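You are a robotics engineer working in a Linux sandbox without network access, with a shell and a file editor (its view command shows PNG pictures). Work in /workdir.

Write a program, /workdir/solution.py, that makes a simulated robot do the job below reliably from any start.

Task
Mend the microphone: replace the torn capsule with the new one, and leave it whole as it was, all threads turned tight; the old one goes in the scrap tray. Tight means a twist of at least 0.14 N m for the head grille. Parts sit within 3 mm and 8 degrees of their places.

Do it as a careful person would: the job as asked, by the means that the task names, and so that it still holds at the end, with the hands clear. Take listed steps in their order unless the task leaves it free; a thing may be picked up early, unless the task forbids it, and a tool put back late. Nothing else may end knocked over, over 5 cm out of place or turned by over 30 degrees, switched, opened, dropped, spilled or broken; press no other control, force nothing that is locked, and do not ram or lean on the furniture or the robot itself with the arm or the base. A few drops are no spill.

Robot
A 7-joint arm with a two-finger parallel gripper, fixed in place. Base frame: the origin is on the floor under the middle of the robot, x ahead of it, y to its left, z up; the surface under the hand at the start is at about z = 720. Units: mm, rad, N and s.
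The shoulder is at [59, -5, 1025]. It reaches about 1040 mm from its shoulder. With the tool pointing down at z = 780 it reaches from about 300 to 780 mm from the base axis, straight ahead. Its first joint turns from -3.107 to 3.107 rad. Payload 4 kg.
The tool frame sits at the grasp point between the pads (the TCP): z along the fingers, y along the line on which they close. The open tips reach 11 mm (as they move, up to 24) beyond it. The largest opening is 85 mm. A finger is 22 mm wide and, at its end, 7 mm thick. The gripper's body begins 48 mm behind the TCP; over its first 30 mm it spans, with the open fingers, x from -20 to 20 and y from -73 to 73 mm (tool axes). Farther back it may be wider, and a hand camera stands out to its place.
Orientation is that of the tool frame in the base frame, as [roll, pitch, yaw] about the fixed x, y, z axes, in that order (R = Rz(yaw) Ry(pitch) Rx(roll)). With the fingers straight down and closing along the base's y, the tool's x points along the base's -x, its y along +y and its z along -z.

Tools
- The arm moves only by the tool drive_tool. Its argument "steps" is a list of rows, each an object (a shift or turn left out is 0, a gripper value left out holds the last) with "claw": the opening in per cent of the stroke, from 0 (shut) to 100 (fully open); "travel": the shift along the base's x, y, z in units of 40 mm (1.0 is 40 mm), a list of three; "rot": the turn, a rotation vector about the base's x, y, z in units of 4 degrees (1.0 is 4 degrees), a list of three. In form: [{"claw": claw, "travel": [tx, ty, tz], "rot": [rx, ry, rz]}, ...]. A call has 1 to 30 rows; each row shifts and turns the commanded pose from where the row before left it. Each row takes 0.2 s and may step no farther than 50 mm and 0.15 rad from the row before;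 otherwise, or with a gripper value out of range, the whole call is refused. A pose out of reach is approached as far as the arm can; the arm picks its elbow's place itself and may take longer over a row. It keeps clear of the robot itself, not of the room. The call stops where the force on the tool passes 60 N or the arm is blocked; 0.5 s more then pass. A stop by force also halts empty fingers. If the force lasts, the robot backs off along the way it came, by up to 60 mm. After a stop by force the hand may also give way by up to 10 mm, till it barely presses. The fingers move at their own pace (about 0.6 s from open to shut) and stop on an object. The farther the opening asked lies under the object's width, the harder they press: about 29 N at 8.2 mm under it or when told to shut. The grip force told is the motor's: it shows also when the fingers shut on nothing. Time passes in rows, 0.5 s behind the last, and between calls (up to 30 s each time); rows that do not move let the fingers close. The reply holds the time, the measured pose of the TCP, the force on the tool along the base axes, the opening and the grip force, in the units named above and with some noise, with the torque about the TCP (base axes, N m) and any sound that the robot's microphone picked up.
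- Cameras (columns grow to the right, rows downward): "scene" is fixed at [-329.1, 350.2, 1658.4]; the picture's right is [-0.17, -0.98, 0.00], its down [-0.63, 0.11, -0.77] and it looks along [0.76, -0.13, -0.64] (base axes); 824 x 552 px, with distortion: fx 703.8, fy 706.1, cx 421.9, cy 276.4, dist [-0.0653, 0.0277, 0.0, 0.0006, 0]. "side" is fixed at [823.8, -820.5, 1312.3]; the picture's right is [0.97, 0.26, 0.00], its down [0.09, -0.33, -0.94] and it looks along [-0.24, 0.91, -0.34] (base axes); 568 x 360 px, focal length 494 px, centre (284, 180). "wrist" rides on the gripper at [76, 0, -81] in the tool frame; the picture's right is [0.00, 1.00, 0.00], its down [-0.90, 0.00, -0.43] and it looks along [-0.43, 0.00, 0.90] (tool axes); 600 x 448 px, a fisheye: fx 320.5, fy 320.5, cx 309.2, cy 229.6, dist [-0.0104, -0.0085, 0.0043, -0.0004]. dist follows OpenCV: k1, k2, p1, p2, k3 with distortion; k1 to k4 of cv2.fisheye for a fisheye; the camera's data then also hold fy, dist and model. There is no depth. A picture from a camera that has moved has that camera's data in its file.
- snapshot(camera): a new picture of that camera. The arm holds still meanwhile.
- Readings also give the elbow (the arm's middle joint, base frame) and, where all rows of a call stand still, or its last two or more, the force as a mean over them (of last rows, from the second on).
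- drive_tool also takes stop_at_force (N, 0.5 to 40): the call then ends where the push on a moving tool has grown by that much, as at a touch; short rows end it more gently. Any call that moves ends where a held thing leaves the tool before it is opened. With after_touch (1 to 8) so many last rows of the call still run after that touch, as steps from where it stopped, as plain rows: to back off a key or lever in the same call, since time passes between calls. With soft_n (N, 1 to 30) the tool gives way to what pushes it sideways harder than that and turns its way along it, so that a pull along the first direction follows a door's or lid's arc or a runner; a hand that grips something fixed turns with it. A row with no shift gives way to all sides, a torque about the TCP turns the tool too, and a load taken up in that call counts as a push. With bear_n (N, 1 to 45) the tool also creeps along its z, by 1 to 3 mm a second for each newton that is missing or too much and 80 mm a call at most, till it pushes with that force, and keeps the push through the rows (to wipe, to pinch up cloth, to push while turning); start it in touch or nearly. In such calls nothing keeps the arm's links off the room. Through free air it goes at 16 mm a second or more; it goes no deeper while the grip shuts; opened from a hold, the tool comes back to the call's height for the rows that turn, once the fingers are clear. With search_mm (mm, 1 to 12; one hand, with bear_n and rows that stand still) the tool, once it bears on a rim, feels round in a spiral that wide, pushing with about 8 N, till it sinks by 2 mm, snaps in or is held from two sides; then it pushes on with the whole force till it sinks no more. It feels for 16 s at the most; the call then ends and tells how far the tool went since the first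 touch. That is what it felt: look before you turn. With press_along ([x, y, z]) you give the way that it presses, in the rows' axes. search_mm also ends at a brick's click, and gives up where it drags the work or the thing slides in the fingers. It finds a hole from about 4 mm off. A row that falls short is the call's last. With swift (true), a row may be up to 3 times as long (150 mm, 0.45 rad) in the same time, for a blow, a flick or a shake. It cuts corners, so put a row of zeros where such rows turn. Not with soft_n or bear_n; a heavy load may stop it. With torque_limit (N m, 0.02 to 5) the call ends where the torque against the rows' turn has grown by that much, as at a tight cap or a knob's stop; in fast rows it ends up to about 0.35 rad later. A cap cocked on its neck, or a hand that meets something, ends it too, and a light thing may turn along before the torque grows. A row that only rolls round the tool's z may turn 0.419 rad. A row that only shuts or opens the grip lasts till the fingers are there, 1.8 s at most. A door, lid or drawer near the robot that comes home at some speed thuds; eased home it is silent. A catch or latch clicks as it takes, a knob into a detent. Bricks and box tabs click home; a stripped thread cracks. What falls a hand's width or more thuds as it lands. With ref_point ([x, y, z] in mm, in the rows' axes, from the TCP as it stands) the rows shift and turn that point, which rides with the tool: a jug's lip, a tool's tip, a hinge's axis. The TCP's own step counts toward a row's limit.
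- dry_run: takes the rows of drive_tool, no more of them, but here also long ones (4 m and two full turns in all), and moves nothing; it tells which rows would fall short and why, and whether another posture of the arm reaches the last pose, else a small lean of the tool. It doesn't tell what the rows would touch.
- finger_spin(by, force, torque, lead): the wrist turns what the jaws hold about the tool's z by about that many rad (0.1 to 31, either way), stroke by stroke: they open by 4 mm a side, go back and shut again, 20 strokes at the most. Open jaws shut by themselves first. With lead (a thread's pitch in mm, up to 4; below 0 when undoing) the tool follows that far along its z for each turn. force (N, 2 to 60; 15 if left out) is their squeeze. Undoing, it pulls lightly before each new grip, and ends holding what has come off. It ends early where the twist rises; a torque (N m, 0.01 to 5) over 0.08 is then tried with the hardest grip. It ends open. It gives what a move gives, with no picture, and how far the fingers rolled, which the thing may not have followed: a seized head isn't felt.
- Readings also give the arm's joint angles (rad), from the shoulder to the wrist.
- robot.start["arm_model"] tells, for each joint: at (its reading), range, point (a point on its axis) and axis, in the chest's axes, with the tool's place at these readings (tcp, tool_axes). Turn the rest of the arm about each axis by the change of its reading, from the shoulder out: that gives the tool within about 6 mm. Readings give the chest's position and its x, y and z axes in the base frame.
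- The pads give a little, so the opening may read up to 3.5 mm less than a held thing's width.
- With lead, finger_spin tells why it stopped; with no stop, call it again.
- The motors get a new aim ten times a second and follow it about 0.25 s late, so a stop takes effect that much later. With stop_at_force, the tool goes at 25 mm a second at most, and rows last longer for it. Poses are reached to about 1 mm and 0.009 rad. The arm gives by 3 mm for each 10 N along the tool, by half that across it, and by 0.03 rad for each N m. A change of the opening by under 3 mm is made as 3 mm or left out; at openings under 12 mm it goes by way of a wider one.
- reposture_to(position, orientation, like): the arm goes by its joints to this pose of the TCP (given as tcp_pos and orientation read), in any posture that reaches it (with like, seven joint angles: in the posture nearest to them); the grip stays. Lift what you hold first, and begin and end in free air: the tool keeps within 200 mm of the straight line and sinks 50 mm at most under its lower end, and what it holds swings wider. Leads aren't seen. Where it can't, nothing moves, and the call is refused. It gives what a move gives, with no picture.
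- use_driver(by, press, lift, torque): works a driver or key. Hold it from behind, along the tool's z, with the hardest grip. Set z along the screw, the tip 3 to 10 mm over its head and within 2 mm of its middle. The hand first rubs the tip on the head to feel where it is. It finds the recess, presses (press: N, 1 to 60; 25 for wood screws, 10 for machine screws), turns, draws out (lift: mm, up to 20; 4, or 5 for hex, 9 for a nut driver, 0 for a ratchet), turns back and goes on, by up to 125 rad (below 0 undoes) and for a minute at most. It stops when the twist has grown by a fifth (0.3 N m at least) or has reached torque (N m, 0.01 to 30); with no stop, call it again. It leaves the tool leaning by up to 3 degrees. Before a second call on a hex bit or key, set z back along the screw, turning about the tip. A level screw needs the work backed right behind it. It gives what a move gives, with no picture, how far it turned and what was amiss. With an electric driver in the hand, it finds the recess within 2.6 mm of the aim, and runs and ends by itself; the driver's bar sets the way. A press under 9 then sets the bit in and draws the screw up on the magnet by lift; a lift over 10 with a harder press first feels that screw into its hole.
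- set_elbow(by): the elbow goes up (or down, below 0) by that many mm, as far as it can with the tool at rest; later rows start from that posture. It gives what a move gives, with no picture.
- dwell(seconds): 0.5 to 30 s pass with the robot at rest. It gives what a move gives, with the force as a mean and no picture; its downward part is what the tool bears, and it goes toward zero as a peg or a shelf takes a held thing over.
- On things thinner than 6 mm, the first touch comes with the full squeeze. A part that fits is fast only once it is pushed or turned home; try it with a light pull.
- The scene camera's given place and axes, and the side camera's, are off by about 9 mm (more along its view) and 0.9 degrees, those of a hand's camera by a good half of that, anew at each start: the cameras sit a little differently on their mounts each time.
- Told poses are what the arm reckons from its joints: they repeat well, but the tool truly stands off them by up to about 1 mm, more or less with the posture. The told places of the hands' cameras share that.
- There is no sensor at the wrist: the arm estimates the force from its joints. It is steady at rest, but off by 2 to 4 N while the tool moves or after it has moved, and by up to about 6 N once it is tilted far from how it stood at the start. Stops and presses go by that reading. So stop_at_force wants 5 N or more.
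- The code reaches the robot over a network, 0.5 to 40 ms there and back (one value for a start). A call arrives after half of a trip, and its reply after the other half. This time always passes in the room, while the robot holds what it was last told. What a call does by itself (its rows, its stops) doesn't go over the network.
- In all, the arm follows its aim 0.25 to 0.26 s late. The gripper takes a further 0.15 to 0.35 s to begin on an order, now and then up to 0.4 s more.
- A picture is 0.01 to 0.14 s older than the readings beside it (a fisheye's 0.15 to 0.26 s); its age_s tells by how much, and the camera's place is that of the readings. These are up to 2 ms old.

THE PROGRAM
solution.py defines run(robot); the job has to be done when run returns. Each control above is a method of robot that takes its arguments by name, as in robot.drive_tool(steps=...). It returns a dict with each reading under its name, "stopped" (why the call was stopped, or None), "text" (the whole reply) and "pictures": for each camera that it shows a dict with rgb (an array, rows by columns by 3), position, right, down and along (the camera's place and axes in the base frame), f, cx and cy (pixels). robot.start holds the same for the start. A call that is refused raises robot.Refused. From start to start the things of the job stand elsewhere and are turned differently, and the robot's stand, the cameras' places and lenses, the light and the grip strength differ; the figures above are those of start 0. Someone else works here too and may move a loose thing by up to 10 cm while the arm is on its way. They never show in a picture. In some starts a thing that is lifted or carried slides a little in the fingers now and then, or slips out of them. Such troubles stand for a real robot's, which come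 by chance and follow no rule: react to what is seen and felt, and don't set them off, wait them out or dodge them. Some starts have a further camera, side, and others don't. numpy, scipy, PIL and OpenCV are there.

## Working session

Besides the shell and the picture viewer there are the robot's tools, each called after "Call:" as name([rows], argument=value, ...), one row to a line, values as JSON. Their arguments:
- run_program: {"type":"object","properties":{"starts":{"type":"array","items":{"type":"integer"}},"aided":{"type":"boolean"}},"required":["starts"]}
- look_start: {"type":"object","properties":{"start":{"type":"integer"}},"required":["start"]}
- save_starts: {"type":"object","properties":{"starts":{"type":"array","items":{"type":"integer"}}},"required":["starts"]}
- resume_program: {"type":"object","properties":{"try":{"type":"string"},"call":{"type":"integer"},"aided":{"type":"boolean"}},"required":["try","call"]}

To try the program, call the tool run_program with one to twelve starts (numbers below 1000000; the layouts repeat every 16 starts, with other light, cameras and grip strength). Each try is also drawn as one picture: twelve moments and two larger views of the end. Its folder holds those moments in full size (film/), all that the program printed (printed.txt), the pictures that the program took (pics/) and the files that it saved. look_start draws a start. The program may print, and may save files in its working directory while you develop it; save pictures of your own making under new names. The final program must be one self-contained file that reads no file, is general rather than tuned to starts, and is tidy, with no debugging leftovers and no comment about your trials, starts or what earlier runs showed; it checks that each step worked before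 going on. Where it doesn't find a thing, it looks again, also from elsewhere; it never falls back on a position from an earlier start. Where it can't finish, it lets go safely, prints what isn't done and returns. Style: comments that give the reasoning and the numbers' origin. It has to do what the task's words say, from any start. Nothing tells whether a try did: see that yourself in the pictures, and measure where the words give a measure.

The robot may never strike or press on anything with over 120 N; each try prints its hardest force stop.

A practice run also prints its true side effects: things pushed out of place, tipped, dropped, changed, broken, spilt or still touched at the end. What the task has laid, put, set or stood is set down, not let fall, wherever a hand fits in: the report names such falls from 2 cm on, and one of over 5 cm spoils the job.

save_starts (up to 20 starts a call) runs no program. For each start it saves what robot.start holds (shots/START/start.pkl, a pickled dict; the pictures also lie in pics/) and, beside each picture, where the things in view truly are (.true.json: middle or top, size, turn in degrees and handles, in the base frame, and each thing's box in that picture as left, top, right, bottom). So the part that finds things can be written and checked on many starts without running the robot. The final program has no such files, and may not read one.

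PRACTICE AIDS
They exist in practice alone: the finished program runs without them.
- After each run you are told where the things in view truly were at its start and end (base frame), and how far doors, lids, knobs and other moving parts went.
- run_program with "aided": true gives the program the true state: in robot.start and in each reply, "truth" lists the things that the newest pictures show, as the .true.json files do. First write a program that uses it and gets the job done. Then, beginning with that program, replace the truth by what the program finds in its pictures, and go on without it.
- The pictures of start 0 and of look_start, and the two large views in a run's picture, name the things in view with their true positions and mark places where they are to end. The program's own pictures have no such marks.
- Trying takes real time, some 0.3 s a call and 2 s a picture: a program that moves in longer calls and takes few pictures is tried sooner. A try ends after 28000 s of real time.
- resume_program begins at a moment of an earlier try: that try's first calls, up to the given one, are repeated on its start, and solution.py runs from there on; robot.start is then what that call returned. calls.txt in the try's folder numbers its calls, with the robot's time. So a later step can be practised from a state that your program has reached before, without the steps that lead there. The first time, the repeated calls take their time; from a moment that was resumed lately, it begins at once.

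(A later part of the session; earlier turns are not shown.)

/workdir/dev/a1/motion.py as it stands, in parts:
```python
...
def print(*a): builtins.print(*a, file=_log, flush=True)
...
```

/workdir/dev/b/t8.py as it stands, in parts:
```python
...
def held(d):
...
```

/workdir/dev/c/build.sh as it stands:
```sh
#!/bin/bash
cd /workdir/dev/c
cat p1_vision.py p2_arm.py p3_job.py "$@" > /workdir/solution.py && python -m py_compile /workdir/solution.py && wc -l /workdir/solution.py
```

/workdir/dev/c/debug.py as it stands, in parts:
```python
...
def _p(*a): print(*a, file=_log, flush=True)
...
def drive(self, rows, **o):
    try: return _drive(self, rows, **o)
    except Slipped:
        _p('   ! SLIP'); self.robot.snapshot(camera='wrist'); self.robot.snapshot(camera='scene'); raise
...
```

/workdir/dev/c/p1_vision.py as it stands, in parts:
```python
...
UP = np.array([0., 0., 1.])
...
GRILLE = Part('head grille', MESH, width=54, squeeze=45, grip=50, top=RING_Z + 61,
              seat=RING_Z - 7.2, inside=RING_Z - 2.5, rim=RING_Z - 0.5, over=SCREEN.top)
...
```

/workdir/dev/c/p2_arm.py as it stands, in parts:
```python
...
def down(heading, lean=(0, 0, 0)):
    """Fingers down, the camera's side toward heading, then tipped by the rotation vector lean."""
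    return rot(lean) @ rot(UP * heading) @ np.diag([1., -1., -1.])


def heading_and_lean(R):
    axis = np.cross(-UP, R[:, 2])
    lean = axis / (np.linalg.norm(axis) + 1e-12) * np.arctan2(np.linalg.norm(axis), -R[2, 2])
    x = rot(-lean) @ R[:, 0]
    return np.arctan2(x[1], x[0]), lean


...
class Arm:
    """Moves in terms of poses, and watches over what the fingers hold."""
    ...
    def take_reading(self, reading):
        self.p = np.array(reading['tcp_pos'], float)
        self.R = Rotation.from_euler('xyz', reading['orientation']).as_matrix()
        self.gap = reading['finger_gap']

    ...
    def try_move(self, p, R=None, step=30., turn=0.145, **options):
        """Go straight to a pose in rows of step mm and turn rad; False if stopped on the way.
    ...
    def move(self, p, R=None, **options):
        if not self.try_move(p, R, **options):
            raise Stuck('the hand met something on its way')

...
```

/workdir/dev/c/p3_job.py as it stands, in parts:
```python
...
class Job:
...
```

Call:
run_program(starts=[95,96,97,98,99,100,101,102,103,104,105,106], aided=false)

```text
start 95: the program ran to its end; ended at 653 s after 330 calls; force stops 0; side effects: none; picture: runs/036_start95/film.png
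truly, at the start (base frame, mm): capsule middle [688.0, 37.0, 761.0], turned -45.0 degrees; head grille middle [603.0, 165.0, 875.0], turned -45.0 degrees; scrap tray top [504.0, 327.0, 736.0], turned -45.0 degrees; announcer microphone middle [603.0, 165.0, 795.0], turned -45.0 degrees; blue work board middle [582.0, 144.0, 733.0], turned -45.0 degrees; scrap tray middle [504.0, 327.0, 743.0], turned -45.0 degrees
truly, at the end (base frame, mm): capsule middle [604.0, 164.0, 873.0], turned -46.0 degrees; head grille middle [604.0, 164.0, 875.0], turned -104.0 degrees; torn capsule middle [503.0, 327.0, 759.0], turned -45.0 degrees; scrap tray top [505.0, 327.0, 736.0], turned -45.0 degrees; announcer microphone middle [604.0, 164.0, 795.0], turned -45.0 degrees; blue work board middle [582.0, 143.0, 733.0], turned -45.0 degrees; scrap tray middle [505.0, 327.0, 743.0], turned -45.0 degrees; microphone leaflet middle [786.0, 401.0, 853.0], turned -55.0 degrees
The microphone is mended.

start 96: the program ran to its end; ended at 653 s after 324 calls; force stops 0; side effects: none; picture: runs/036_start96/film.png
truly, at the start (base frame, mm): capsule middle [653.0, 73.0, 761.0], turned -45.0 degrees; head grille middle [568.0, 200.0, 875.0], turned -45.0 degrees; scrap tray top [469.0, 363.0, 736.0], turned -45.0 degrees; scrap tray middle [469.0, 363.0, 743.0], turned -45.0 degrees; announcer microphone middle [568.0, 200.0, 795.0], turned -45.0 degrees
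truly, at the end (base frame, mm): capsule middle [568.0, 200.0, 873.0], turned -45.0 degrees; head grille middle [568.0, 200.0, 875.0], turned -112.0 degrees; torn capsule middle [468.0, 363.0, 759.0], turned -48.0 degrees; scrap tray top [469.0, 363.0, 736.0], turned -45.0 degrees; announcer microphone middle [568.0, 200.0, 795.0], turned -45.0 degrees; blue work board middle [547.0, 179.0, 733.0], turned -45.0 degrees; scrap tray middle [469.0, 363.0, 743.0], turned -45.0 degrees; microphone leaflet middle [721.0, 433.0, 853.0], turned -38.0 degrees
The microphone is mended.

start 97: the program ran to its end; ended at 639 s after 324 calls; force stops 0; side effects: none; picture: runs/036_start97/film.png
truly, at the start (base frame, mm): capsule middle [617.0, 108.0, 761.0], turned -45.0 degrees; head grille middle [532.0, 235.0, 875.0], turned -45.0 degrees; scrap tray top [433.0, 398.0, 736.0], turned -45.0 degrees; scrap tray middle [433.0, 398.0, 743.0], turned -45.0 degrees; announcer microphone middle [532.0, 235.0, 795.0], turned -45.0 degrees; blue work board middle [511.0, 214.0, 733.0], turned -45.0 degrees
truly, at the end (base frame, mm): capsule middle [532.0, 236.0, 873.0], turned -45.0 degrees; head grille middle [532.0, 236.0, 875.0], turned -114.0 degrees; torn capsule middle [434.0, 397.0, 759.0], turned -43.0 degrees; scrap tray top [433.0, 398.0, 736.0], turned -45.0 degrees; announcer microphone middle [532.0, 236.0, 795.0], turned -45.0 degrees; blue work board middle [511.0, 214.0, 733.0], turned -45.0 degrees; scrap tray middle [433.0, 398.0, 743.0], turned -45.0 degrees; microphone leaflet middle [781.0, 438.0, 853.0], turned -60.0 degrees
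The microphone is mended.

start 98: the program ran to its end; ended at 662 s after 335 calls; force stops 0; side effects: none; picture: runs/036_start98/film.png
truly, at the start (base frame, mm): capsule middle [794.0, 73.0, 761.0], turned -45.0 degrees; head grille middle [709.0, 200.0, 875.0], turned -45.0 degrees; scrap tray top [610.0, 363.0, 736.0], turned -45.0 degrees
truly, at the end (base frame, mm): capsule middle [711.0, 200.0, 873.0], turned -45.0 degrees; head grille middle [711.0, 200.0, 875.0], turned -104.0 degrees; torn capsule middle [612.0, 364.0, 759.0], turned -57.0 degrees; scrap tray top [611.0, 363.0, 736.0], turned -45.0 degrees; announcer microphone middle [711.0, 200.0, 795.0], turned -45.0 degrees; blue work board middle [689.0, 179.0, 733.0], turned -45.0 degrees; microphone leaflet middle [950.0, 311.0, 853.0], turned -45.0 degrees; scrap tray middle [611.0, 363.0, 743.0], turned -45.0 degrees
The microphone is mended.

start 99: the program ran to its end; ended at 652 s after 317 calls; force stops 0; side effects: none; picture: runs/036_start99/film.png
truly, at the start (base frame, mm): capsule middle [653.0, 73.0, 761.0], turned -45.0 degrees; head grille middle [568.0, 200.0, 875.0], turned -45.0 degrees; scrap tray top [469.0, 363.0, 736.0], turned -45.0 degrees
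truly, at the end (base frame, mm): capsule middle [568.0, 201.0, 873.0], turned -46.0 degrees; head grille middle [568.0, 201.0, 875.0], turned -111.0 degrees; torn capsule middle [469.0, 363.0, 759.0], turned -48.0 degrees; scrap tray top [469.0, 363.0, 736.0], turned -45.0 degrees; announcer microphone middle [568.0, 201.0, 795.0], turned -46.0 degrees; blue work board middle [547.0, 179.0, 733.0], turned -45.0 degrees; scrap tray middle [469.0, 363.0, 743.0], turned -45.0 degrees; microphone leaflet middle [755.0, 491.0, 853.0], turned -27.0 degrees
The microphone is mended.

start 100: the program ran to its end; ended at 674 s after 335 calls; force stops 0; side effects: none; picture: runs/036_start100/film.png
truly, at the start (base frame, mm): capsule middle [759.0, -33.0, 761.0], turned -45.0 degrees; head grille middle [674.0, 94.0, 875.0], turned -45.0 degrees; scrap tray top [575.0, 257.0, 736.0], turned -45.0 degrees
truly, at the end (base frame, mm): capsule middle [675.0, 94.0, 873.0], turned -46.0 degrees; head grille middle [675.0, 94.0, 875.0], turned -101.0 degrees; torn capsule middle [578.0, 252.0, 759.0], turned -64.0 degrees; scrap tray top [576.0, 257.0, 736.0], turned -45.0 degrees; announcer microphone middle [675.0, 94.0, 795.0], turned -46.0 degrees; blue work board middle [653.0, 73.0, 733.0], turned -45.0 degrees; scrap tray middle [576.0, 257.0, 743.0], turned -45.0 degrees; microphone leaflet middle [951.0, 239.0, 853.0], turned -52.0 degrees
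The microphone is mended.

start 101: the program ran to its end; ended at 685 s after 337 calls; force stops 0; side effects: none; picture: runs/036_start101/film.png
truly, at the start (base frame, mm): capsule middle [463.0, -460.0, 761.0], turned -90.0 degrees; head grille middle [493.0, -310.0, 875.0], turned -90.0 degrees; scrap tray top [538.0, -125.0, 736.0], turned -90.0 degrees; scrap tray middle [538.0, -125.0, 743.0], turned -90.0 degrees; announcer microphone middle [493.0, -310.0, 795.0], turned -90.0 degrees
truly, at the end (base frame, mm): capsule middle [492.0, -310.0, 873.0], turned -90.0 degrees; head grille middle [492.0, -310.0, 875.0], turned -109.0 degrees; torn capsule middle [538.0, -125.0, 759.0], turned -105.0 degrees; scrap tray top [538.0, -125.0, 736.0], turned -90.0 degrees; announcer microphone middle [492.0, -310.0, 795.0], turned -90.0 degrees; blue work board middle [463.0, -310.0, 733.0], turned -90.0 degrees; scrap tray middle [538.0, -125.0, 743.0], turned -90.0 degrees; microphone leaflet middle [817.0, -315.0, 853.0], turned -98.0 degrees
The microphone is mended.

start 102: the program ran to its end; ended at 712 s after 365 calls; force stops 0; side effects: none; picture: runs/036_start102/film.png
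truly, at the start (base frame, mm): capsule middle [723.0, 2.0, 761.0], turned -45.0 degrees; head grille middle [638.0, 130.0, 875.0], turned -45.0 degrees; scrap tray top [539.0, 292.0, 736.0], turned -45.0 degrees
truly, at the end (base frame, mm): capsule middle [638.0, 129.0, 873.0], turned -45.0 degrees; head grille middle [638.0, 129.0, 875.0], turned -101.0 degrees; torn capsule middle [540.0, 291.0, 759.0], turned -58.0 degrees; scrap tray top [540.0, 292.0, 736.0], turned -45.0 degrees; announcer microphone middle [638.0, 129.0, 795.0], turned -45.0 degrees; blue work board middle [617.0, 108.0, 733.0], turned -45.0 degrees; scrap tray middle [540.0, 292.0, 743.0], turned -45.0 degrees; microphone leaflet middle [902.0, 335.0, 853.0], turned -51.0 degrees
The microphone is mended.

start 103: the program ran to its end; ended at 698 s after 347 calls; force stops 0; side effects: none; picture: runs/036_start103/film.png
truly, at the start (base frame, mm): capsule middle [723.0, 73.0, 761.0], turned -45.0 degrees; head grille middle [638.0, 200.0, 875.0], turned -45.0 degrees; scrap tray top [539.0, 363.0, 736.0], turned -45.0 degrees
truly, at the end (base frame, mm): capsule middle [639.0, 200.0, 873.0], turned -45.0 degrees; head grille middle [639.0, 200.0, 875.0], turned -114.0 degrees; torn capsule middle [540.0, 363.0, 759.0], turned -53.0 degrees; scrap tray top [540.0, 363.0, 736.0], turned -45.0 degrees; announcer microphone middle [639.0, 200.0, 795.0], turned -45.0 degrees; blue work board middle [617.0, 179.0, 733.0], turned -45.0 degrees; microphone leaflet middle [782.0, 424.0, 853.0], turned -45.0 degrees; scrap tray middle [540.0, 363.0, 743.0], turned -45.0 degrees
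The microphone is mended.

start 104: the program ran to its end; ended at 680 s after 349 calls; force stops 0; side effects: none; picture: runs/036_start104/film.png
truly, at the start (base frame, mm): capsule middle [688.0, 179.0, 761.0], turned -45.0 degrees; head grille middle [603.0, 306.0, 875.0], turned -45.0 degrees; scrap tray top [504.0, 469.0, 736.0], turned -45.0 degrees; announcer microphone middle [603.0, 306.0, 795.0], turned -45.0 degrees; blue work board middle [582.0, 285.0, 733.0], turned -45.0 degrees; scrap tray middle [504.0, 469.0, 743.0], turned -45.0 degrees
truly, at the end (base frame, mm): capsule middle [604.0, 306.0, 873.0], turned -46.0 degrees; head grille middle [604.0, 306.0, 875.0], turned -123.0 degrees; torn capsule middle [505.0, 468.0, 759.0], turned -44.0 degrees; scrap tray top [505.0, 469.0, 736.0], turned -45.0 degrees; announcer microphone middle [604.0, 306.0, 795.0], turned -45.0 degrees; blue work board middle [582.0, 285.0, 733.0], turned -45.0 degrees; scrap tray middle [505.0, 469.0, 743.0], turned -45.0 degrees; microphone leaflet middle [844.0, 457.0, 853.0], turned -49.0 degrees
The microphone is mended.

start 105: the program ran to its end; ended at 678 s after 347 calls; force stops 0; side effects: none; picture: runs/036_start105/film.png
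truly, at the start (base frame, mm): capsule middle [723.0, 214.0, 761.0], turned -45.0 degrees; head grille middle [638.0, 342.0, 875.0], turned -45.0 degrees; scrap tray top [539.0, 504.0, 736.0], turned -45.0 degrees
truly, at the end (base frame, mm): capsule middle [640.0, 343.0, 873.0], turned -46.0 degrees; head grille middle [640.0, 343.0, 875.0], turned -132.0 degrees; torn capsule middle [541.0, 504.0, 759.0], turned -43.0 degrees; scrap tray top [540.0, 505.0, 736.0], turned -45.0 degrees; announcer microphone middle [640.0, 343.0, 795.0], turned -46.0 degrees; blue work board middle [618.0, 321.0, 733.0], turned -45.0 degrees; scrap tray middle [540.0, 505.0, 743.0], turned -45.0 degrees; microphone leaflet middle [819.0, 583.0, 853.0], turned -54.0 degrees
The microphone is mended.

start 106: the program ran to its end; ended at 658 s after 326 calls; force stops 0; side effects: none; picture: runs/036_start106/film.png
truly, at the start (base frame, mm): capsule middle [759.0, 38.0, 761.0], turned -45.0 degrees; head grille middle [674.0, 165.0, 875.0], turned -45.0 degrees; scrap tray top [575.0, 328.0, 736.0], turned -45.0 degrees
truly, at the end (base frame, mm): capsule middle [674.0, 165.0, 873.0], turned -45.0 degrees; head grille middle [674.0, 165.0, 875.0], turned -106.0 degrees; torn capsule middle [577.0, 328.0, 759.0], turned -57.0 degrees; scrap tray top [575.0, 328.0, 736.0], turned -45.0 degrees; announcer microphone middle [674.0, 165.0, 795.0], turned -45.0 degrees; blue work board middle [653.0, 144.0, 733.0], turned -45.0 degrees; scrap tray middle [575.0, 328.0, 743.0], turned -45.0 degrees; microphone leaflet middle [900.0, 330.0, 853.0], turned -42.0 degrees
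The microphone is mended.
```

```bash
cd /workdir/dev/c; python rep.py 036
```

```text
036_start95 t653 Fxy4 H[-1.0,-0.7,-0.0][0,3]/0.85 n:57.0 H[0.3,0.2,0.0][0,0]/0.83 n:51.9 +1.1 -0.1 p:51.7 +1.1 +0.0 h:43.4 s0.85 s0.06 +0.0 
036_start96 t653 Fxy5 n:57.7 n:51.9 +1.3 +0.0 p:50.8 +1.1 +0.0 h:42.7 s0.65 s0.01 +0.0 
036_start97 t639 Fxy6 n:57.6 H[-0.5,-2.4,-0.1][0,4]/0.95 n:51.2 +1.0 +0.0 p:51.0 +0.9 -0.4 h:42.9 s0.65 s0.12 +0.2 
036_start98 t662 Fxy7 n:57.4 n:51.9 +0.9 -0.1 p:51.2 +1.1 +0.1 H[-2.0,0.3,-0.0][0,0]/1.00 h:43.1 s0.86 s0.05 +0.1 
036_start99 t652 Fxy6 H[-0.6,-3.6,-0.2][0,7]/0.93 n:56.8 n:51.9 +1.2 +0.0 p:51.6 +1.2 +0.0 h:42.7 s0.63 s0.00 -0.1 
036_start100 t674 Fxy8 H[-0.8,-1.4,-0.1][0,5]/0.97 n:56.8 n:51.8 +1.0 +0.1 p:51.4 +1.0 -0.1 h:42.7 s0.64 s0.12 +0.2 
036_start101 t685 Fxy6 n:57.4 n:52.1 +1.3 +0.0 H[-0.4,-1.7,0.0][0,0]/1.00 p:51.8 +1.0 +0.3 search:True h:42.9 s0.66 s0.01 -0.2 
036_start102 t712 Fxy5 n:57.4 n:56.3 n:58.0 n:51.9 +1.4 -0.1 p:51.2 +1.3 +0.2 h:42.5 s0.72 s0.03 +0.1 
036_start103 t698 Fxy5 n:57.5 n:52.0 +1.1 +0.0 search:True p:51.4 +1.2 +0.2 h:42.8 s0.66 s0.04 +0.1 
036_start104 t680 Fxy6 n:57.2 n:51.9 +1.1 -0.2 search:True p:51.3 +1.0 +0.0 h:42.8 s0.89 s0.02 +0.0 
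036_start105 t678 Fxy7 n:57.5 n:51.9 +1.2 -0.1 p:51.5 +1.0 +0.0 h:42.8 s0.64 s0.02 +0.1 
036_start106 t658 Fxy4 n:57.5 n:51.9 +1.1 +0.1 p:51.3 +1.1 -0.1 h:43.1 s0.85 s0.34 -0.1 
```

```bash
cd /workdir/dev/c; cat > inject.py <<'E'


# ======== practice-only: let each part go once early in its lift, to exercise the recovery
_done = set()
_lift = Job.lift
def lift(self, clear):
    key = (self.held.name, clear < 800)
    if key not in _done:
        _done.add(key)
        h = [3, 7, 14][int(self.robot.start['tcp_pos'][0] * 10) % 3]
        if not self.held.shape.round: h = min(h, 7)
        arm = self.arm
        if self.held is not GRILLE or clear < 800:
            arm.move(arm.aim_p + UP * h, step=4)
        _p('   ! inject', key, h)
        gap, arm.empty_gap = arm.empty_gap, None
        arm.drive([dict(claw=(self.held.width + 4) / .85)] * 4)
        arm.move(arm.aim_p + UP * 60)
        arm.empty_gap = gap
        arm.drive([dict(claw=self.held.squeeze / .85)] * 4)
    return _lift(self, clear)
Job.lift = lift
E
./build.sh debug.py inject.py
```

```text
1136 /workdir/solution.py
```

Call:
run_program(starts=[1,2,3,4,5,6], aided=true)

```text
start 1: the program ran to its end; ended at 1021 s after 565 calls; force stops 0; side effects: none; picture: runs/037_start1/film.png
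truly, at the start (base frame, mm): capsule middle [617.0, 108.0, 761.0], turned -45.0 degrees; head grille middle [532.0, 236.0, 875.0], turned -45.0 degrees; scrap tray top [433.0, 398.0, 736.0], turned -45.0 degrees; announcer microphone middle [532.0, 236.0, 795.0], turned -45.0 degrees; scrap tray middle [433.0, 398.0, 743.0], turned -45.0 degrees; blue work board middle [511.0, 214.0, 733.0], turned -45.0 degrees
truly, at the end (base frame, mm): capsule middle [536.0, 230.0, 873.0], turned -124.0 degrees; head grille middle [536.0, 230.0, 875.0], turned -95.0 degrees; torn capsule middle [433.0, 398.0, 759.0], turned -43.0 degrees; scrap tray top [433.0, 399.0, 736.0], turned -45.0 degrees; announcer microphone middle [536.0, 230.0, 795.0], turned -123.0 degrees; blue work board middle [511.0, 214.0, 733.0], turned -45.0 degrees; scrap tray middle [433.0, 399.0, 743.0], turned -45.0 degrees; microphone leaflet middle [781.0, 439.0, 853.0], turned -60.0 degrees
The microphone is mended.

start 2: the program ran to its end; ended at 721 s after 373 calls; force stops 0; side effects: none; picture: runs/037_start2/film.png
truly, at the start (base frame, mm): capsule middle [794.0, 73.0, 761.0], turned -45.0 degrees; head grille middle [709.0, 200.0, 875.0], turned -45.0 degrees; scrap tray top [610.0, 363.0, 736.0], turned -45.0 degrees
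truly, at the end (base frame, mm): capsule middle [825.0, 154.0, 738.0], turned -51.0 degrees; pop screen middle [688.0, 59.0, 758.0], turned -67.0 degrees; head grille middle [557.0, 195.0, 768.0], turned 100.0 degrees; torn capsule middle [610.0, 364.0, 759.0], turned -56.0 degrees; scrap tray top [611.0, 363.0, 736.0], turned -45.0 degrees; microphone leaflet middle [950.0, 311.0, 853.0], turned -45.0 degrees; announcer microphone middle [708.0, 204.0, 795.0], turned 15.0 degrees; blue work board middle [688.0, 179.0, 733.0], turned -45.0 degrees; scrap tray middle [611.0, 363.0, 743.0], turned -45.0 degrees; red synthesiser plug middle [1029.0, -51.0, 727.0], turned -45.0 degrees; red synthesiser plug middle [1059.0, -81.0, 727.0], turned -45.0 degrees; red synthesiser lead middle [1142.0, 32.0, 723.0]
Stopped: the new capsule does not go in. Not done: fit the new capsule; put the pop screen back; screw the head grille on tight.

start 3: the program ran to its end; ended at 637 s after 335 calls; force stops 0; side effects: none; picture: runs/037_start3/film.png
truly, at the start (base frame, mm): capsule middle [653.0, 73.0, 761.0], turned -45.0 degrees; head grille middle [568.0, 200.0, 875.0], turned -45.0 degrees; scrap tray top [469.0, 363.0, 736.0], turned -45.0 degrees; announcer microphone middle [568.0, 200.0, 795.0], turned -45.0 degrees; scrap tray middle [469.0, 363.0, 743.0], turned -45.0 degrees; blue work board middle [547.0, 179.0, 733.0], turned -45.0 degrees; microphone leaflet middle [755.0, 491.0, 853.0], turned -27.0 degrees
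truly, at the end (base frame, mm): capsule middle [751.0, 109.0, 755.0], turned -81.0 degrees; pop screen middle [546.0, 60.0, 758.0], turned -34.0 degrees; head grille middle [413.0, 195.0, 768.0], turned 92.0 degrees; torn capsule middle [467.0, 363.0, 759.0], turned -48.0 degrees; scrap tray top [468.0, 363.0, 736.0], turned -45.0 degrees; announcer microphone middle [566.0, 200.0, 795.0], turned 9.0 degrees; red synthesiser plug middle [887.0, -51.0, 727.0], turned -45.0 degrees; blue work board middle [546.0, 179.0, 733.0], turned -45.0 degrees; red synthesiser plug middle [917.0, -81.0, 727.0], turned -45.0 degrees; red synthesiser lead middle [1000.0, 32.0, 723.0]; blue synthesiser plug middle [947.0, -111.0, 727.0], turned -45.0 degrees; microphone leaflet middle [755.0, 491.0, 853.0], turned -27.0 degrees; blue synthesiser plug middle [977.0, -140.0, 727.0], turned -45.0 degrees
Stopped: the new capsule does not go in. Not done: fit the new capsule; put the pop screen back; screw the head grille on tight.

start 4: the program ran to its end; ended at 371 s after 214 calls; force stops 0; side effects: none; picture: runs/037_start4/film.png
truly, at the start (base frame, mm): capsule middle [759.0, -33.0, 761.0], turned -45.0 degrees; head grille middle [674.0, 94.0, 875.0], turned -45.0 degrees; scrap tray top [575.0, 257.0, 736.0], turned -45.0 degrees
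truly, at the end (base frame, mm): capsule middle [759.0, -33.0, 761.0], turned -45.0 degrees; pop screen middle [672.0, 95.0, 877.0], turned 9.0 degrees; head grille middle [878.0, 50.0, 759.0], turned 8.0 degrees; scrap tray top [575.0, 257.0, 736.0], turned -45.0 degrees; announcer microphone middle [672.0, 95.0, 795.0], turned 9.0 degrees; blue work board middle [653.0, 73.0, 733.0], turned -45.0 degrees; scrap tray middle [575.0, 257.0, 743.0], turned -45.0 degrees; microphone leaflet middle [951.0, 239.0, 853.0], turned -52.0 degrees
Stopped: the head grille does not stay in the fingers. Not done: unscrew the head grille; take off the pop screen; put the torn capsule in the scrap tray; fit the new capsule; put the pop screen back; screw the head grille on tight.

start 5: the program ran to its end; ended at 568 s after 317 calls; force stops 0; side effects: none; picture: runs/037_start5/film.png
truly, at the start (base frame, mm): capsule middle [463.0, -460.0, 761.0], turned -90.0 degrees; head grille middle [493.0, -310.0, 875.0], turned -90.0 degrees; scrap tray top [538.0, -125.0, 736.0], turned -90.0 degrees
truly, at the end (base frame, mm): capsule middle [555.0, -505.0, 755.0], turned 44.0 degrees; pop screen middle [376.0, -396.0, 758.0], turned -95.0 degrees; head grille middle [375.0, -204.0, 768.0], turned -152.0 degrees; torn capsule middle [537.0, -125.0, 759.0], turned 75.0 degrees; scrap tray top [538.0, -125.0, 736.0], turned -90.0 degrees; announcer microphone middle [490.0, -312.0, 795.0], turned -7.0 degrees; red synthesiser plug middle [541.0, -714.0, 727.0], turned -90.0 degrees; blue work board middle [463.0, -310.0, 733.0], turned -90.0 degrees; microphone leaflet middle [817.0, -315.0, 853.0], turned -98.0 degrees; red synthesiser plug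 middle [541.0, -756.0, 727.0], turned -90.0 degrees; red synthesiser lead middle [680.0, -735.0, 723.0]; blue synthesiser plug middle [541.0, -798.0, 727.0], turned -90.0 degrees; blue synthesiser plug middle [541.0, -840.0, 727.0], turned -90.0 degrees
Stopped: the new capsule does not go in. Not done: fit the new capsule; put the pop screen back; screw the head grille on tight.

start 6: the program ran to its end; ended at 922 s after 556 calls; force stops 0; side effects: none; picture: runs/037_start6/film.png
truly, at the start (base frame, mm): capsule middle [723.0, 2.0, 761.0], turned -45.0 degrees; head grille middle [638.0, 130.0, 875.0], turned -45.0 degrees; scrap tray top [539.0, 292.0, 736.0], turned -45.0 degrees; announcer microphone middle [638.0, 130.0, 795.0], turned -45.0 degrees; blue work board middle [617.0, 108.0, 733.0], turned -45.0 degrees
truly, at the end (base frame, mm): capsule middle [638.0, 130.0, 873.0], turned -43.0 degrees; pop screen middle [638.0, 130.0, 877.0], turned -47.0 degrees; head grille middle [483.0, 124.0, 768.0], turned 161.0 degrees; torn capsule middle [539.0, 292.0, 759.0], turned -58.0 degrees; scrap tray top [540.0, 293.0, 736.0], turned -45.0 degrees; announcer microphone middle [638.0, 130.0, 795.0], turned -43.0 degrees; blue work board middle [617.0, 108.0, 733.0], turned -45.0 degrees; scrap tray middle [540.0, 293.0, 743.0], turned -45.0 degrees; microphone leaflet middle [902.0, 335.0, 853.0], turned -51.0 degrees
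Stopped: the head grille does not stay in the fingers. Not done: screw the head grille on tight.
```

```bash
cd /workdir/dev/c; python rep.py 037 | sed -e "s/! SLIP ! lift Slipped('a part has slipped out of the fingers')/S/g; s/! inject//g"
```

```text
037_start1 t1021 Fxy7  ('head grille', False) 7 ! SLIP  ('pop screen', False) 7 ! SLIP  ('torn capsule', False) 7 ! SLIP  ('new capsule', np.True_) 7 ! SLIP H[-0.2,0.2,-0.0][-1,-1]/0.67 H[-0.8,0.3,0.0][0,0]/0.38 n:57.8 H[0.4,0.1,-0.0][0,-1]/0.64 H[0.2,0.1,0.0][1,1]/0.37 n:51.8 +1.1 +0.3  ('pop screen', True) 7 ! SLIP p:51.3 +0.0  ('head grille', True) 7 ! SLIP ! grip Slipped('the fingers have missed the head grille') h:42.8 s0.71 s0.04 +0.0 
037_start2 t721 Fxy6  ('head grille', False) 3 ! SLIP S  ('pop screen', False) 3 ! SLIP  ('torn capsule', False) 3 ! SLIP  ('new capsule', np.True_) 3 ! SLIP H[0.1,-0.8,4.1][4,3]/0.66 H[2.3,-1.0,0.1][3,3]/0.55 H[2.4,1.7,4.8][7,-6]/0.38 ! lower_into BadHold() NOT DONE
037_start3 t637 Fxy12  ('head grille', False) 3 ! SLIP  ('pop screen', False) 3 ! SLIP  ('torn capsule', False) 3 ! SLIP  ('new capsule', np.True_) 3 ! SLIP H[-0.3,0.4,-0.0][-1,-1]/0.65 H[1.8,-5.3,9.8][6,7]/0.52 H[-0.2,0.5,-0.0][0,0]/0.50 ! lower_into BadHold() NOT DONE
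037_start4 t371 Fxy6  ('head grille', False) 14 ! SLIP S ! grip Slipped('the fingers have missed the head grille') ! grip Slipped('the fingers have missed the head grille') ! grip Slipped('the fingers have missed the head grille') NOT DONE
037_start5 t568 Fxy5  ('head grille', False) 3 ! SLIP  ('pop screen', False) 3 ! SLIP  ('torn capsule', False) 3 ! SLIP  ('new capsule', np.True_) 3 ! SLIP H[-5.7,-6.0,12.2][-10,12]/0.47 H[-4.8,-6.3,7.6][-10,12]/0.38 H[-3.0,2.3,2.6][-3,-5]/0.43 H[2.7,-0.0,20.9][-1,0]/0.26 ! lower_into BadHold() NOT DONE
037_start6 t922 Fxy6  ('head grille', False) 14 ! SLIP  ('pop screen', False) 14 ! SLIP  ('torn capsule', False) 7 ! SLIP  ('new capsule', np.True_) 7 ! SLIP n:57.4 n:51.9 +1.4 +0.1  ('pop screen', True) 14 ! SLIP p:51.4 +1.0 -0.2  ('head grille', True) 14 ! SLIP ! grip Slipped('the fingers have missed the head grille') ! grip Slipped('the fingers have missed the head grille') ! grip Slipped('the fingers have missed the head grille') ! grip Slipped('the fingers have missed the head grille') NOT DONE
```

```bash
cd /workdir/runs; f=037_start3/log.txt; n=$(grep -n "inject" $f | head -1 | cut -d: -f1); sed -n "$((n-5)),$((n+48))p" $f | grep -v "fit " | cut -c1-210
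```

```text
  66 t143 trim<stroke<unscrew [567.9, 200.9, 892.4] h-1.63 F [ 0.2 -0.5  2.7] Mz -0.1 g 68.0 q3 0.63   
  67 t144 jaws<grasp<stroke [567.5, 201.0, 892.5] h-1.63 F [-0.6 -1.2  3.4] Mz -0.1 g 54.4 q3 0.63   
  68 t151 stroke<unscrew<carry [567.9, 200.7, 893.1] h2.38 F [-2.  -1.4  5.4] Mz 0.03 g 54.4 q3 -0.41   
   > stroke 4.00 True
  69 t153 unscrew<carry<remove_grille [568.3, 200.9, 903.8] h2.38 F [ 0.4 -2.5 -0.3] Mz -0.16 g 54.4 q3 -0.41 {'stop_at_force': 7}  
   ! inject ('head grille', False) 3
  70 t154 lift<unscrew<carry [568.3, 200.9, 903.8] h2.38 F [ 0.4 -2.6 -0. ] Mz -0.16 g 58.3 q3 -0.41   
  71 t156 lift<unscrew<carry [568.2, 200.8, 964.2] h2.38 F [-1.5 -1.6  1.4] Mz -0.1 g 58.3 q3 -0.43   
  72 t157 lift<unscrew<carry [568.2, 200.8, 964.2] h2.38 F [-2.4 -1.7  0.6] Mz -0.1 g 45.5 q3 -0.43   
   ! SLIP
  73 pic6 lift<unscrew<carry new[653, 73, 761]/-45/0 grille[568, 201, 879]/21/0 mic[568, 201, 795]/-45/0 tray[469, 363, 743]/-45/0
  74 pic7 lift<unscrew<carry new[653, 73, 761]/-45/0 grille[568, 201, 879]/21/0 mic[568, 201, 795]/-45/0 tray[469, 363, 743]/-45/0
  75 t159 jaws<carry<remove_grille [568.2, 200.7, 964.1] h2.38 F [-2.4 -1.7  0.7] Mz -0.11 g 85.1 q3 -0.43   
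  76 t160 rise<carry<remove_grille [567.9, 201.3, 1009.8] h2.38 F [-0.1 -1.1  2.2] Mz -0.22 g 85.1 q3 -0.43   
  77 t162 rise<travel<look_round [567.9, 201.1, 1009.5] h2.38 F [-0.1 -0.6  0.9] Mz -0.23 g 85.1 q3 -0.43   
  78 t163 travel<look_round<carry [546.8, 179.3, 1009.4] h2.35 F [ 0.9 -0.7  1.1] Mz -0.13 g 85.1 q3 -0.44   
  79 t164 travel<look_round<carry [546.9, 179.4, 1009.2] h2.35 F [ 1.6 -0.4  1.1] Mz -0.14 g 85.1 q3 -0.44   
  80 pic8 look_round<carry<remove_grille new[653, 73, 761]/-45/0 grille[568, 201, 879]/21/0 mic[568, 201, 795]/-45/0 tray[469, 363, 743]/-45/0
  81 t165 rise<travel<look_round [546.9, 179.4, 1009.3] h2.35 F [ 1.6 -0.4  1.1] Mz -0.14 g 85.1 q3 -0.44   
  82 t168 travel<look_round<carry [547.3, 179.6, 1009.3] h1.02 F [ 0.2 -2.   3.8] Mz 0.06 g 85.1 q3 -0.10   
  83 t169 travel<look_round<carry [547.3, 179.7, 1009.3] h1.02 F [ 0.7 -2.3  4. ] Mz 0.06 g 85.1 q3 -0.10   
  84 pic9 look_round<carry<remove_grille new[653, 73, 761]/-45/0 grille[568, 201, 879]/21/0 mic[568, 201, 795]/-45/0 tray[469, 363, 743]/-45/0
  85 t170 rise<travel<look_round [547.3, 179.6, 1009.3] h1.02 F [ 0.7 -2.3  4. ] Mz 0.06 g 85.1 q3 -0.10   
  86 t173 travel<look_round<carry [547.6, 179.6, 1009.7] h-0.31 F [ 0.2 -0.6  0.9] Mz -0.14 g 85.1 q3 0.19   
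  87 t174 travel<look_round<carry [547.6, 179.5, 1009.8] h-0.31 F [ 0.1 -0.3  0.9] Mz -0.15 g 85.1 q3 0.19   
  88 pic10 look_round<carry<remove_grille new[653, 73, 761]/-45/0 grille[568, 201, 879]/21/0 mic[568, 201, 795]/-45/0 tray[469, 363, 743]/-45/0
  89 t176 rise<travel<look_round [547.6, 179.5, 1009.8] h-0.31 F [ 0.1 -0.3  0.9] Mz -0.16 g 85.1 q3 0.19   
  90 t179 travel<look_round<carry [546.6, 179.9, 1009.9] h-1.64 F [ 0.8 -0.3  2.4] Mz -0.13 g 85.1 q3 0.49   
  91 t180 travel<look_round<carry [546.6, 179.9, 1009.8] h-1.64 F [ 0.7 -0.1  2.4] Mz -0.13 g 85.1 q3 0.49   
  92 pic11 look_round<carry<remove_grille new[653, 73, 761]/-45/0 grille[568, 201, 879]/21/0 mic[568, 201, 795]/-45/0 tray[469, 363, 743]/-45/0
  93 t182 rise<travel<hover [546.6, 179.9, 1009.8] h-1.64 F [ 0.7 -0.1  2.4] Mz -0.13 g 85.1 q3 0.49   
  94 t183 travel<hover<unscrew [567.7, 200.5, 1009.4] h-1.63 F [-1.2  0.3  2.7] Mz -0.04 g 85.1 q3 0.48   
  95 t185 travel<hover<unscrew [567.6, 201.1, 953.5] h-1.63 F [-1.  -0.3  2.6] Mz -0.13 g 85.1 q3 0.46   
  96 pic12 hover<unscrew<carry new[653, 73, 761]/-45/0 grille[568, 201, 879]/21/0 mic[568, 201, 795]/-45/0 tray[469, 363, 743]/-45/0
  97 t186 jaws<grip<unscrew [567.6, 201.1, 953.6] h-1.63 F [-1.4 -0.3  3. ] Mz -0.12 g 74.3 q3 0.46   
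  98 t188 grip<unscrew<carry [567.6, 201.1, 953.6] h-1.63 F [-1.4 -0.3  3. ] Mz -0.12 g 74.3 q3 0.46   
  99 t190 grip<unscrew<carry [567.9, 200.7, 917.1] h-1.63 F [ 0.1 -1.8  1. ] Mz -0.09 g 74.3 q3 0.45 {'stop_at_force': 9}  
 100 t191 trim<grip<unscrew [567.5, 201.6, 917.1] h-1.62 F [-0.3 -1.9  1.2] Mz -0.08 g 74.3 q3 0.45   
 101 t193 sink<grip<unscrew [567.3, 201.5, 892.7] h-1.62 F [-0.1 -0.5  3.5] Mz -0.1 g 74.3 q3 0.44 {'stop_at_force': 9}  
 102 t195 jaws<grasp<grip [567.5, 201.5, 893.0] h-1.62 F [ 0.2 -0.8  3.8] Mz -0.09 g 54.0 q3 0.44   
   > grip head grille hold [-0.02 -0.03 50.2 ]
 103 t197 jaws<stroke<unscrew [567.5, 201.5, 893.0] h-1.62 F [ 0.  -1.   3.7] Mz -0.09 g 68.0 q3 0.44   
 104 t198 stroke<unscrew<carry [567.5, 201.5, 893.0] h-1.62 F [-0.  -1.1  3.7] Mz -0.09 g 68.0 q3 0.44   
 105 t200 jaws<grasp<stroke [567.5, 201.5, 893.1] h-1.62 F [-0.1 -1.5  3.9] Mz -0.06 g 54.0 q3 0.44   
 106 t207 stroke<unscrew<carry [568.4, 201.3, 893.3] h2.37 F [ 1.9 -1.5  4.8] Mz -0.59 g 52.4 q3 -0.55   
   > stroke 3.99 True
 107 t208 unscrew<carry<remove_grille [568.3, 201.4, 893.2] h2.38 F [ 3.5 -0.4  1.3] Mz -0.06 g 52.4 q3 -0.55 {'stop_at_force': 7} STOP in row 3: the force on the tool changed by as much a 
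 108 t210 jaws<stroke<unscrew [567.6, 202.4, 893.5] h2.38 F [ 0.7 -0.6  1.3] Mz 0.01 g 68.0 q3 -0.55   
 109 t216 stroke<unscrew<carry [567.1, 202.1, 893.9] h-1.62 F [-1.3 -1.7  3.5] Mz -0.01 g 68.0 q3 0.45   
 110 t217 trim<stroke<unscrew [567.8, 201.2, 892.7] h-1.62 F [-1.4 -2.   2.6] Mz -0.06 g 68.0 q3 0.45   
```

```bash
cd /workdir/runs; f=037_start6/log.txt; n=$(grep -n "inject" $f | tail -1 | cut -d: -f1); sed -n "$((n-3)),$((n+50))p" $f | grep -v "look_round" | cut -c1-200
```

```text
 411 t714 jaws<grasp<grip [483.5, 124.7, 782.2] h0.54 F [1.2 1.7 0.5] Mz 0.05 g 54.0 q3 -0.09   
   > grip head grille hold [ 0.35 -0.12 50.2 ]
 412 t716 lift<pick_parked<carry [483.7, 125.0, 795.9] h0.54 F [-0.3  1.6 -3.4] Mz 0.01 g 54.0 q3 -0.10   
   ! inject ('head grille', True) 14
 413 t718 lift<pick_parked<carry [483.7, 124.9, 795.9] h0.54 F [-0.4  1.7 -3. ] Mz 0.01 g 58.1 q3 -0.10   
 414 t719 lift<pick_parked<carry [483.4, 125.1, 856.2] h0.54 F [-1.2  2.  -0.4] Mz 0.34 g 58.1 q3 -0.12   
 415 t720 lift<pick_parked<carry [483.4, 125.1, 856.3] h0.54 F [-1.2  2.  -0.7] Mz 0.33 g 44.8 q3 -0.12   
   ! SLIP
 416 pic52 lift<pick_parked<carry new[638, 130, 873]/-43/0 screen[638, 130, 877]/-47/0 grille[483, 124, 768]/161/0 torn[539, 292, 759]/-58/0 mic[638, 130, 795]/-43/0 tray[540, 293, 743]/-45/0
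 417 pic53 lift<pick_parked<carry new[638, 130, 873]/-43/0 screen[638, 130, 877]/-47/0 grille[483, 124, 768]/161/0 torn[539, 292, 759]/-58/0 mic[638, 130, 795]/-43/0 tray[540, 293, 743]/-45/0
 418 t722 jaws<carry<refit_grille [483.4, 125.1, 856.2] h0.54 F [-1.3  2.  -0.7] Mz 0.33 g 84.7 q3 -0.12   
 419 t725 rise<carry<refit_grille [483.8, 124.5, 1011.3] h0.54 F [ 0.2  1.7 -1.4] Mz -0.03 g 84.7 q3 -0.14   
   fit grille [660.93 109.78   2.35] 0.06
   fit grille [651.65 156.61   2.35] 0.05
   fit grille [538.88 256.07   2.35] 0.18
 436 t748 rise<travel<hover [617.0, 109.8, 1010.3] h-1.80 F [-0.1  0.6 -0.4] Mz -0.01 g 84.7 q3 0.43   
 437 t749 travel<hover<unscrew [637.6, 131.1, 1010.3] h-1.77 F [ 0.2  0.7 -0.3] Mz 0.09 g 84.7 q3 0.41   
 438 t750 travel<hover<unscrew [637.2, 130.7, 954.7] h-1.78 F [ 0.3  1.8 -0.1] Mz 0.14 g 84.7 q3 0.41   
 439 pic58 hover<unscrew<carry new[638, 130, 873]/-43/0 screen[638, 130, 877]/-47/0 grille[483, 124, 768]/161/0 torn[539, 292, 759]/-58/0 mic[638, 130, 795]/-43/0 tray[540, 293, 743]/-45/0
   fit base [638.   130.69   2.35] 0.82
 440 t752 jaws<grip<unscrew [637.3, 130.6, 954.8] h-1.78 F [0.2 1.8 0.4] Mz 0.14 g 74.0 q3 0.41   
 441 t753 grip<unscrew<carry [637.5, 129.9, 954.8] h-1.78 F [ 0.2  1.8 -0.3] Mz 0.17 g 74.0 q3 0.41   
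 442 t756 grip<unscrew<carry [637.7, 130.0, 917.7] h-1.78 F [ 0.4  2.3 -0.1] Mz 0.26 g 74.0 q3 0.40 {'stop_at_force': 9}  
 443 t757 trim<grip<unscrew [637.4, 131.0, 917.9] h-1.78 F [ 0.3  2.  -0.6] Mz 0.22 g 74.0 q3 0.40   
 444 t758 trim<grip<unscrew [638.7, 130.1, 917.9] h-1.78 F [-0.4  2.7 -1.3] Mz 0.0 g 74.0 q3 0.40   
 445 t759 trim<grip<unscrew [637.3, 130.7, 917.9] h-1.78 F [ 0.5  1.4 -2. ] Mz 0.04 g 74.0 q3 0.40   
 446 t760 trim<grip<unscrew [638.4, 131.1, 917.9] h-1.78 F [-0.8 -0.1 -1.2] Mz 0.1 g 74.0 q3 0.40   
 447 t762 sink<grip<unscrew [638.2, 130.9, 892.6] h-1.78 F [0.2 1.5 0.5] Mz 0.13 g 74.0 q3 0.39 {'stop_at_force': 9}  
 448 t764 jaws<grasp<grip [638.2, 130.9, 892.6] h-1.78 F [0.2 1.5 0.5] Mz 0.11 g 44.8 q3 0.39   
   ! grip Slipped('the fingers have missed the head grille')
 449 t766 jaws<carry<refit_grille [638.2, 130.9, 892.6] h-1.78 F [0.2 1.5 0.5] Mz 0.11 g 84.7 q3 0.39   
 450 t768 rise<carry<refit_grille [637.6, 131.2, 1010.8] h-1.78 F [-0.5  0.7 -1. ] Mz -0.13 g 84.7 q3 0.41   
```

```bash
cd /workdir/runs; for s in 3 4 1; do f=037_start$s/log.txt; n=$(grep -n "inject" $f | head -1 | cut -d: -f1); echo "== $s"; sed -n "$((n+30)),$((n+95))p" $f | grep -E "^ +[0-9]+ t[0-9]+ (stroke<unscrew|unscrew<|lift<|jaws<grasp)|SLIP|  ! |pic.*(hover|lift)" | grep -v "g 6[78]\." | head -17 | sed -e 's/<carry<remove_grille//; s/new\[[^ ]* [^ ]* [^ ]* //; s/tray.*//' | cut -c1-170; done
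```

```text
== 3
  96 pic12 hover<unscrew<carry grille[568, 201, 879]/21/0 mic[568, 201, 795]/-45/0 
 102 t195 jaws<grasp<grip [567.5, 201.5, 893.0] h-1.62 F [ 0.2 -0.8  3.8] Mz -0.09 g 54.0 q3 0.44   
 105 t200 jaws<grasp<stroke [567.5, 201.5, 893.1] h-1.62 F [-0.1 -1.5  3.9] Mz -0.06 g 54.0 q3 0.44   
 106 t207 stroke<unscrew<carry [568.4, 201.3, 893.3] h2.37 F [ 1.9 -1.5  4.8] Mz -0.59 g 52.4 q3 -0.55   
 107 t208 unscrew [568.3, 201.4, 893.2] h2.38 F [ 3.5 -0.4  1.3] Mz -0.06 g 52.4 q3 -0.55 {'stop_at_force': 7} STOP in row 3: the force on the tool changed by as much a 
 111 t219 jaws<grasp<stroke [567.8, 201.3, 893.0] h-1.63 F [-0.4 -2.2  2.6] Mz -0.12 g 54.0 q3 0.45   
 112 t226 stroke<unscrew<carry [567.1, 198.7, 892.0] h2.37 F [-6.  -3.4  3.1] Mz -0.64 g 52.4 q3 -0.56   
 113 t227 unscrew [567.0, 198.6, 892.1] h2.38 F [-3.4 -2.   2.5] Mz -0.07 g 52.4 q3 -0.56 {'stop_at_force': 7} STOP in row 3: the force on the tool changed by as much a 
 120 t241 jaws<grasp<stroke [567.6, 203.1, 895.5] h-1.62 F [ 8.4 -1.3  3.6] Mz 0.12 g 53.3 q3 0.44   
 121 t248 stroke<unscrew<carry [571.7, 195.4, 901.0] h2.37 F [  7.8 -10.4  13.1] Mz -0.09 g 52.7 q3 -0.58   
 122 t249 unscrew [572.7, 191.2, 902.4] h2.36 F [ 7.7 -6.8  2.3] Mz -0.15 g 52.7 q3 -0.57 {'stop_at_force': 7} STOP in row 5: the force on the tool changed by as much a 
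 124 t258 stroke<unscrew<carry [566.2, 209.3, 894.8] h-1.61 F [ 5.2 -0.4  0.1] Mz 0.15 g 69.7 q3 0.43   
 129 t264 jaws<grasp<stroke [572.2, 201.3, 896.6] h-1.62 F [ 6.4 -2.1  2.4] Mz -0.17 g 52.7 q3 0.43   
 130 t271 stroke<unscrew<carry [574.3, 200.4, 898.8] h2.38 F [11.4 -4.2  7.1] Mz -0.17 g 52.4 q3 -0.58   
 131 t272 unscrew [575.6, 200.5, 900.1] h2.38 F [8.  0.2 0.9] Mz -0.01 g 52.4 q3 -0.58 {'stop_at_force': 7} STOP in row 4: the force on the tool changed by as much a 
 133 t281 stroke<unscrew<carry [568.9, 200.3, 893.6] h-1.63 F [ 9.6 -1.5  2. ] Mz -0.15 g 69.1 q3 0.43   
 138 t288 jaws<grasp<stroke [565.9, 202.2, 893.2] h-1.62 F [10.3 -0.1  5.9] Mz -0.09 g 52.4 q3 0.42   
== 4
  92 pic12 hover<unscrew<carry grille[674, 94, 879]/21/0 mic[674, 94, 795]/-45/0 
  98 t201 jaws<grasp<grip [673.9, 95.2, 893.3] h-1.85 F [2.3 0.1 1. ] Mz 0.0 g 54.1 q3 0.83   
 103 t208 jaws<grasp<stroke [674.0, 94.9, 892.7] h-1.85 F [ 0.8 -0.5  0.4] Mz 0.04 g 54.1 q3 0.83   
 104 t214 stroke<unscrew<carry [670.0, 97.6, 892.9] h2.16 F [-5.9  2.2 -0.2] Mz -0.02 g 52.9 q3 -0.04   
 105 t216 unscrew [671.9, 96.7, 903.8] h2.16 F [-4.3  2.3 -3.1] Mz -0.09 g 52.9 q3 -0.04 {'stop_at_force': 7}  
 106 t220 lift<lift<unscrew [673.1, 95.2, 959.6] h2.16 F [-0.6 -1.  -0.5] Mz -0.04 g 52.9 q3 -0.04   
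   ! SLIP
 108 pic13 rise<lift<lift screen[672, 95, 877]/9/0 grille[832, 48, 779]/24/128 mic[672, 95, 795]/9/0 
 109 pic14 rise<lift<lift screen[672, 95, 877]/9/0 grille[844, 46, 775]/36/113 mic[672, 95, 795]/9/0 
   ! lift Slipped('a part has slipped out of the fingers')
 131 pic19 hover<unscrew<carry screen[672, 95, 877]/9/0 grille[878, 50, 759]/8/90 mic[672, 95, 795]/9/0 
 136 t257 jaws<grasp<grip [670.9, 95.7, 893.4] h-1.85 F [-0.4  0.   0.6] Mz -0.11 g 45.2 q3 0.72   
   ! grip Slipped('the fingers have missed the head grille')
== 1
  96 pic12 hover<unscrew<carry grille[532, 235, 879]/23/0 mic[532, 235, 795]/-45/0 
 104 t196 jaws<grasp<grip [531.6, 234.7, 893.9] h-1.53 F [ 1.8 -0.3  1.2] Mz -0.12 g 53.5 q3 0.34   
 107 t201 jaws<grasp<stroke [531.5, 234.9, 893.7] h-1.53 F [ 3.  -0.6  1.1] Mz -0.19 g 53.5 q3 0.34   
 108 t207 stroke<unscrew<carry [530.4, 235.1, 893.0] h2.45 F [ 0.3 -1.9  0.6] Mz -0.87 g 52.9 q3 -0.67   
 109 t208 unscrew [530.3, 235.1, 893.3] h2.46 F [ 1.2 -0.3 -0.6] Mz -0.19 g 52.9 q3 -0.67 {'stop_at_force': 7} STOP in row 3: the force on the tool changed by as much a 
 113 t220 jaws<grasp<stroke [532.6, 235.3, 894.2] h-1.54 F [ 2.2 -0.6  1.5] Mz -0.02 g 54.3 q3 0.36   
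 114 t226 stroke<unscrew<carry [534.1, 231.5, 895.1] h2.46 F [ 7.  -7.   2.7] Mz -0.05 g 54.3 q3 -0.65   
 115 t227 unscrew [531.8, 234.3, 900.0] h2.47 F [-0.8  1.1  3.6] Mz -0.07 g 54.3 q3 -0.66 {'stop_at_force': 7} STOP in row 4: the force on the tool changed by as much a 
 122 t242 jaws<grasp<stroke [533.3, 235.3, 893.5] h-1.54 F [ 3.9 -1.  -0.5] Mz 0.02 g 54.0 q3 0.38   
 123 t249 stroke<unscrew<carry [530.7, 234.9, 893.4] h2.44 F [-0.6 -1.9 -0.2] Mz -0.87 g 53.5 q3 -0.64   
 124 t250 unscrew [530.7, 235.4, 894.2] h2.45 F [ 0.4 -0.6  0.1] Mz -0.1 g 53.5 q3 -0.64 {'stop_at_force': 7} STOP in row 3: the force on the tool changed by as much a 
 129 t262 jaws<grasp<stroke [535.0, 235.0, 893.7] h-1.54 F [ 5.1 -0.4  0.2] Mz -0.04 g 54.3 q3 0.39   
 130 t269 stroke<unscrew<carry [532.5, 233.5, 896.1] h2.46 F [ 2.6 -5.5  5.5] Mz -0.12 g 54.3 q3 -0.64   
 131 t270 unscrew [531.6, 234.3, 904.1] h2.46 F [ 2.3 -2.9 -2.6] Mz -0.13 g 54.3 q3 -0.64 {'stop_at_force': 7}  
 132 t274 lift<lift<unscrew [531.0, 235.4, 963.0] h2.46 F [ 0.8 -0.8 -2.1] Mz -0.12 g 54.3 q3 -0.67   
 141 pic13 hover<hover_parked<park screen[536, 231, 878]/-125/0 grille[371, 231, 768]/-55/0 mic[536, 231, 795]/-123/0 
 147 pic14 hover<feel_top<note_top screen[536, 231, 878]/-125/0 grille[371, 231, 768]/-55/0 mic[536, 231, 795]/-123/0 
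```

```bash
cd /workdir/dev/c; cat > probe3.py <<'E'

def run(robot):
    arm = Arm(robot)
    def say(tag, r=None):
        r = robot.drive_tool(steps=[{}] * 2); arm.take_reading(r)
        print('%-10s' % tag, r['tcp_pos'], 'h %.2f' % arm.heading, np.round(r.get('mean force', r['wrist_force']), 1), r['moment'][2], r['finger_gap'], flush=True)
    def truth():
        r = robot.snapshot(camera='wrist')
        print('     ', [(t['name'][:6], t['centre'], t['yaw'], t['tilt']) for t in r['truth'] if t['name'] in ('head grille', 'announcer microphone') and 'centre' in t])
    def turn(a, dz=None, **o):
        ok = arm.try_move(arm.aim_p + UP * (a / (2 * np.pi) * 1.5 if dz is None else dz), down(heading_and_lean(arm.aim_R)[0] + a), turn=0.04, **o)
        say('turn %.1f %s' % (a, ok))
    def pull(f=7):
        z = arm.aim_p[2]
        ok = arm.try_move(arm.aim_p + UP * 12, step=3, stop_at_force=f); say('pull %s' % ok)
        return ok
    say('start')
    exec(SCRIPT)
SCRIPT = '''
if not pull():
    for i in range(8):
        turn(0.3, torque_limit=0.4)
    truth()
    pull()
truth()
'''
E
./build.sh probe3.py
```

```text
1079 /workdir/solution.py
```

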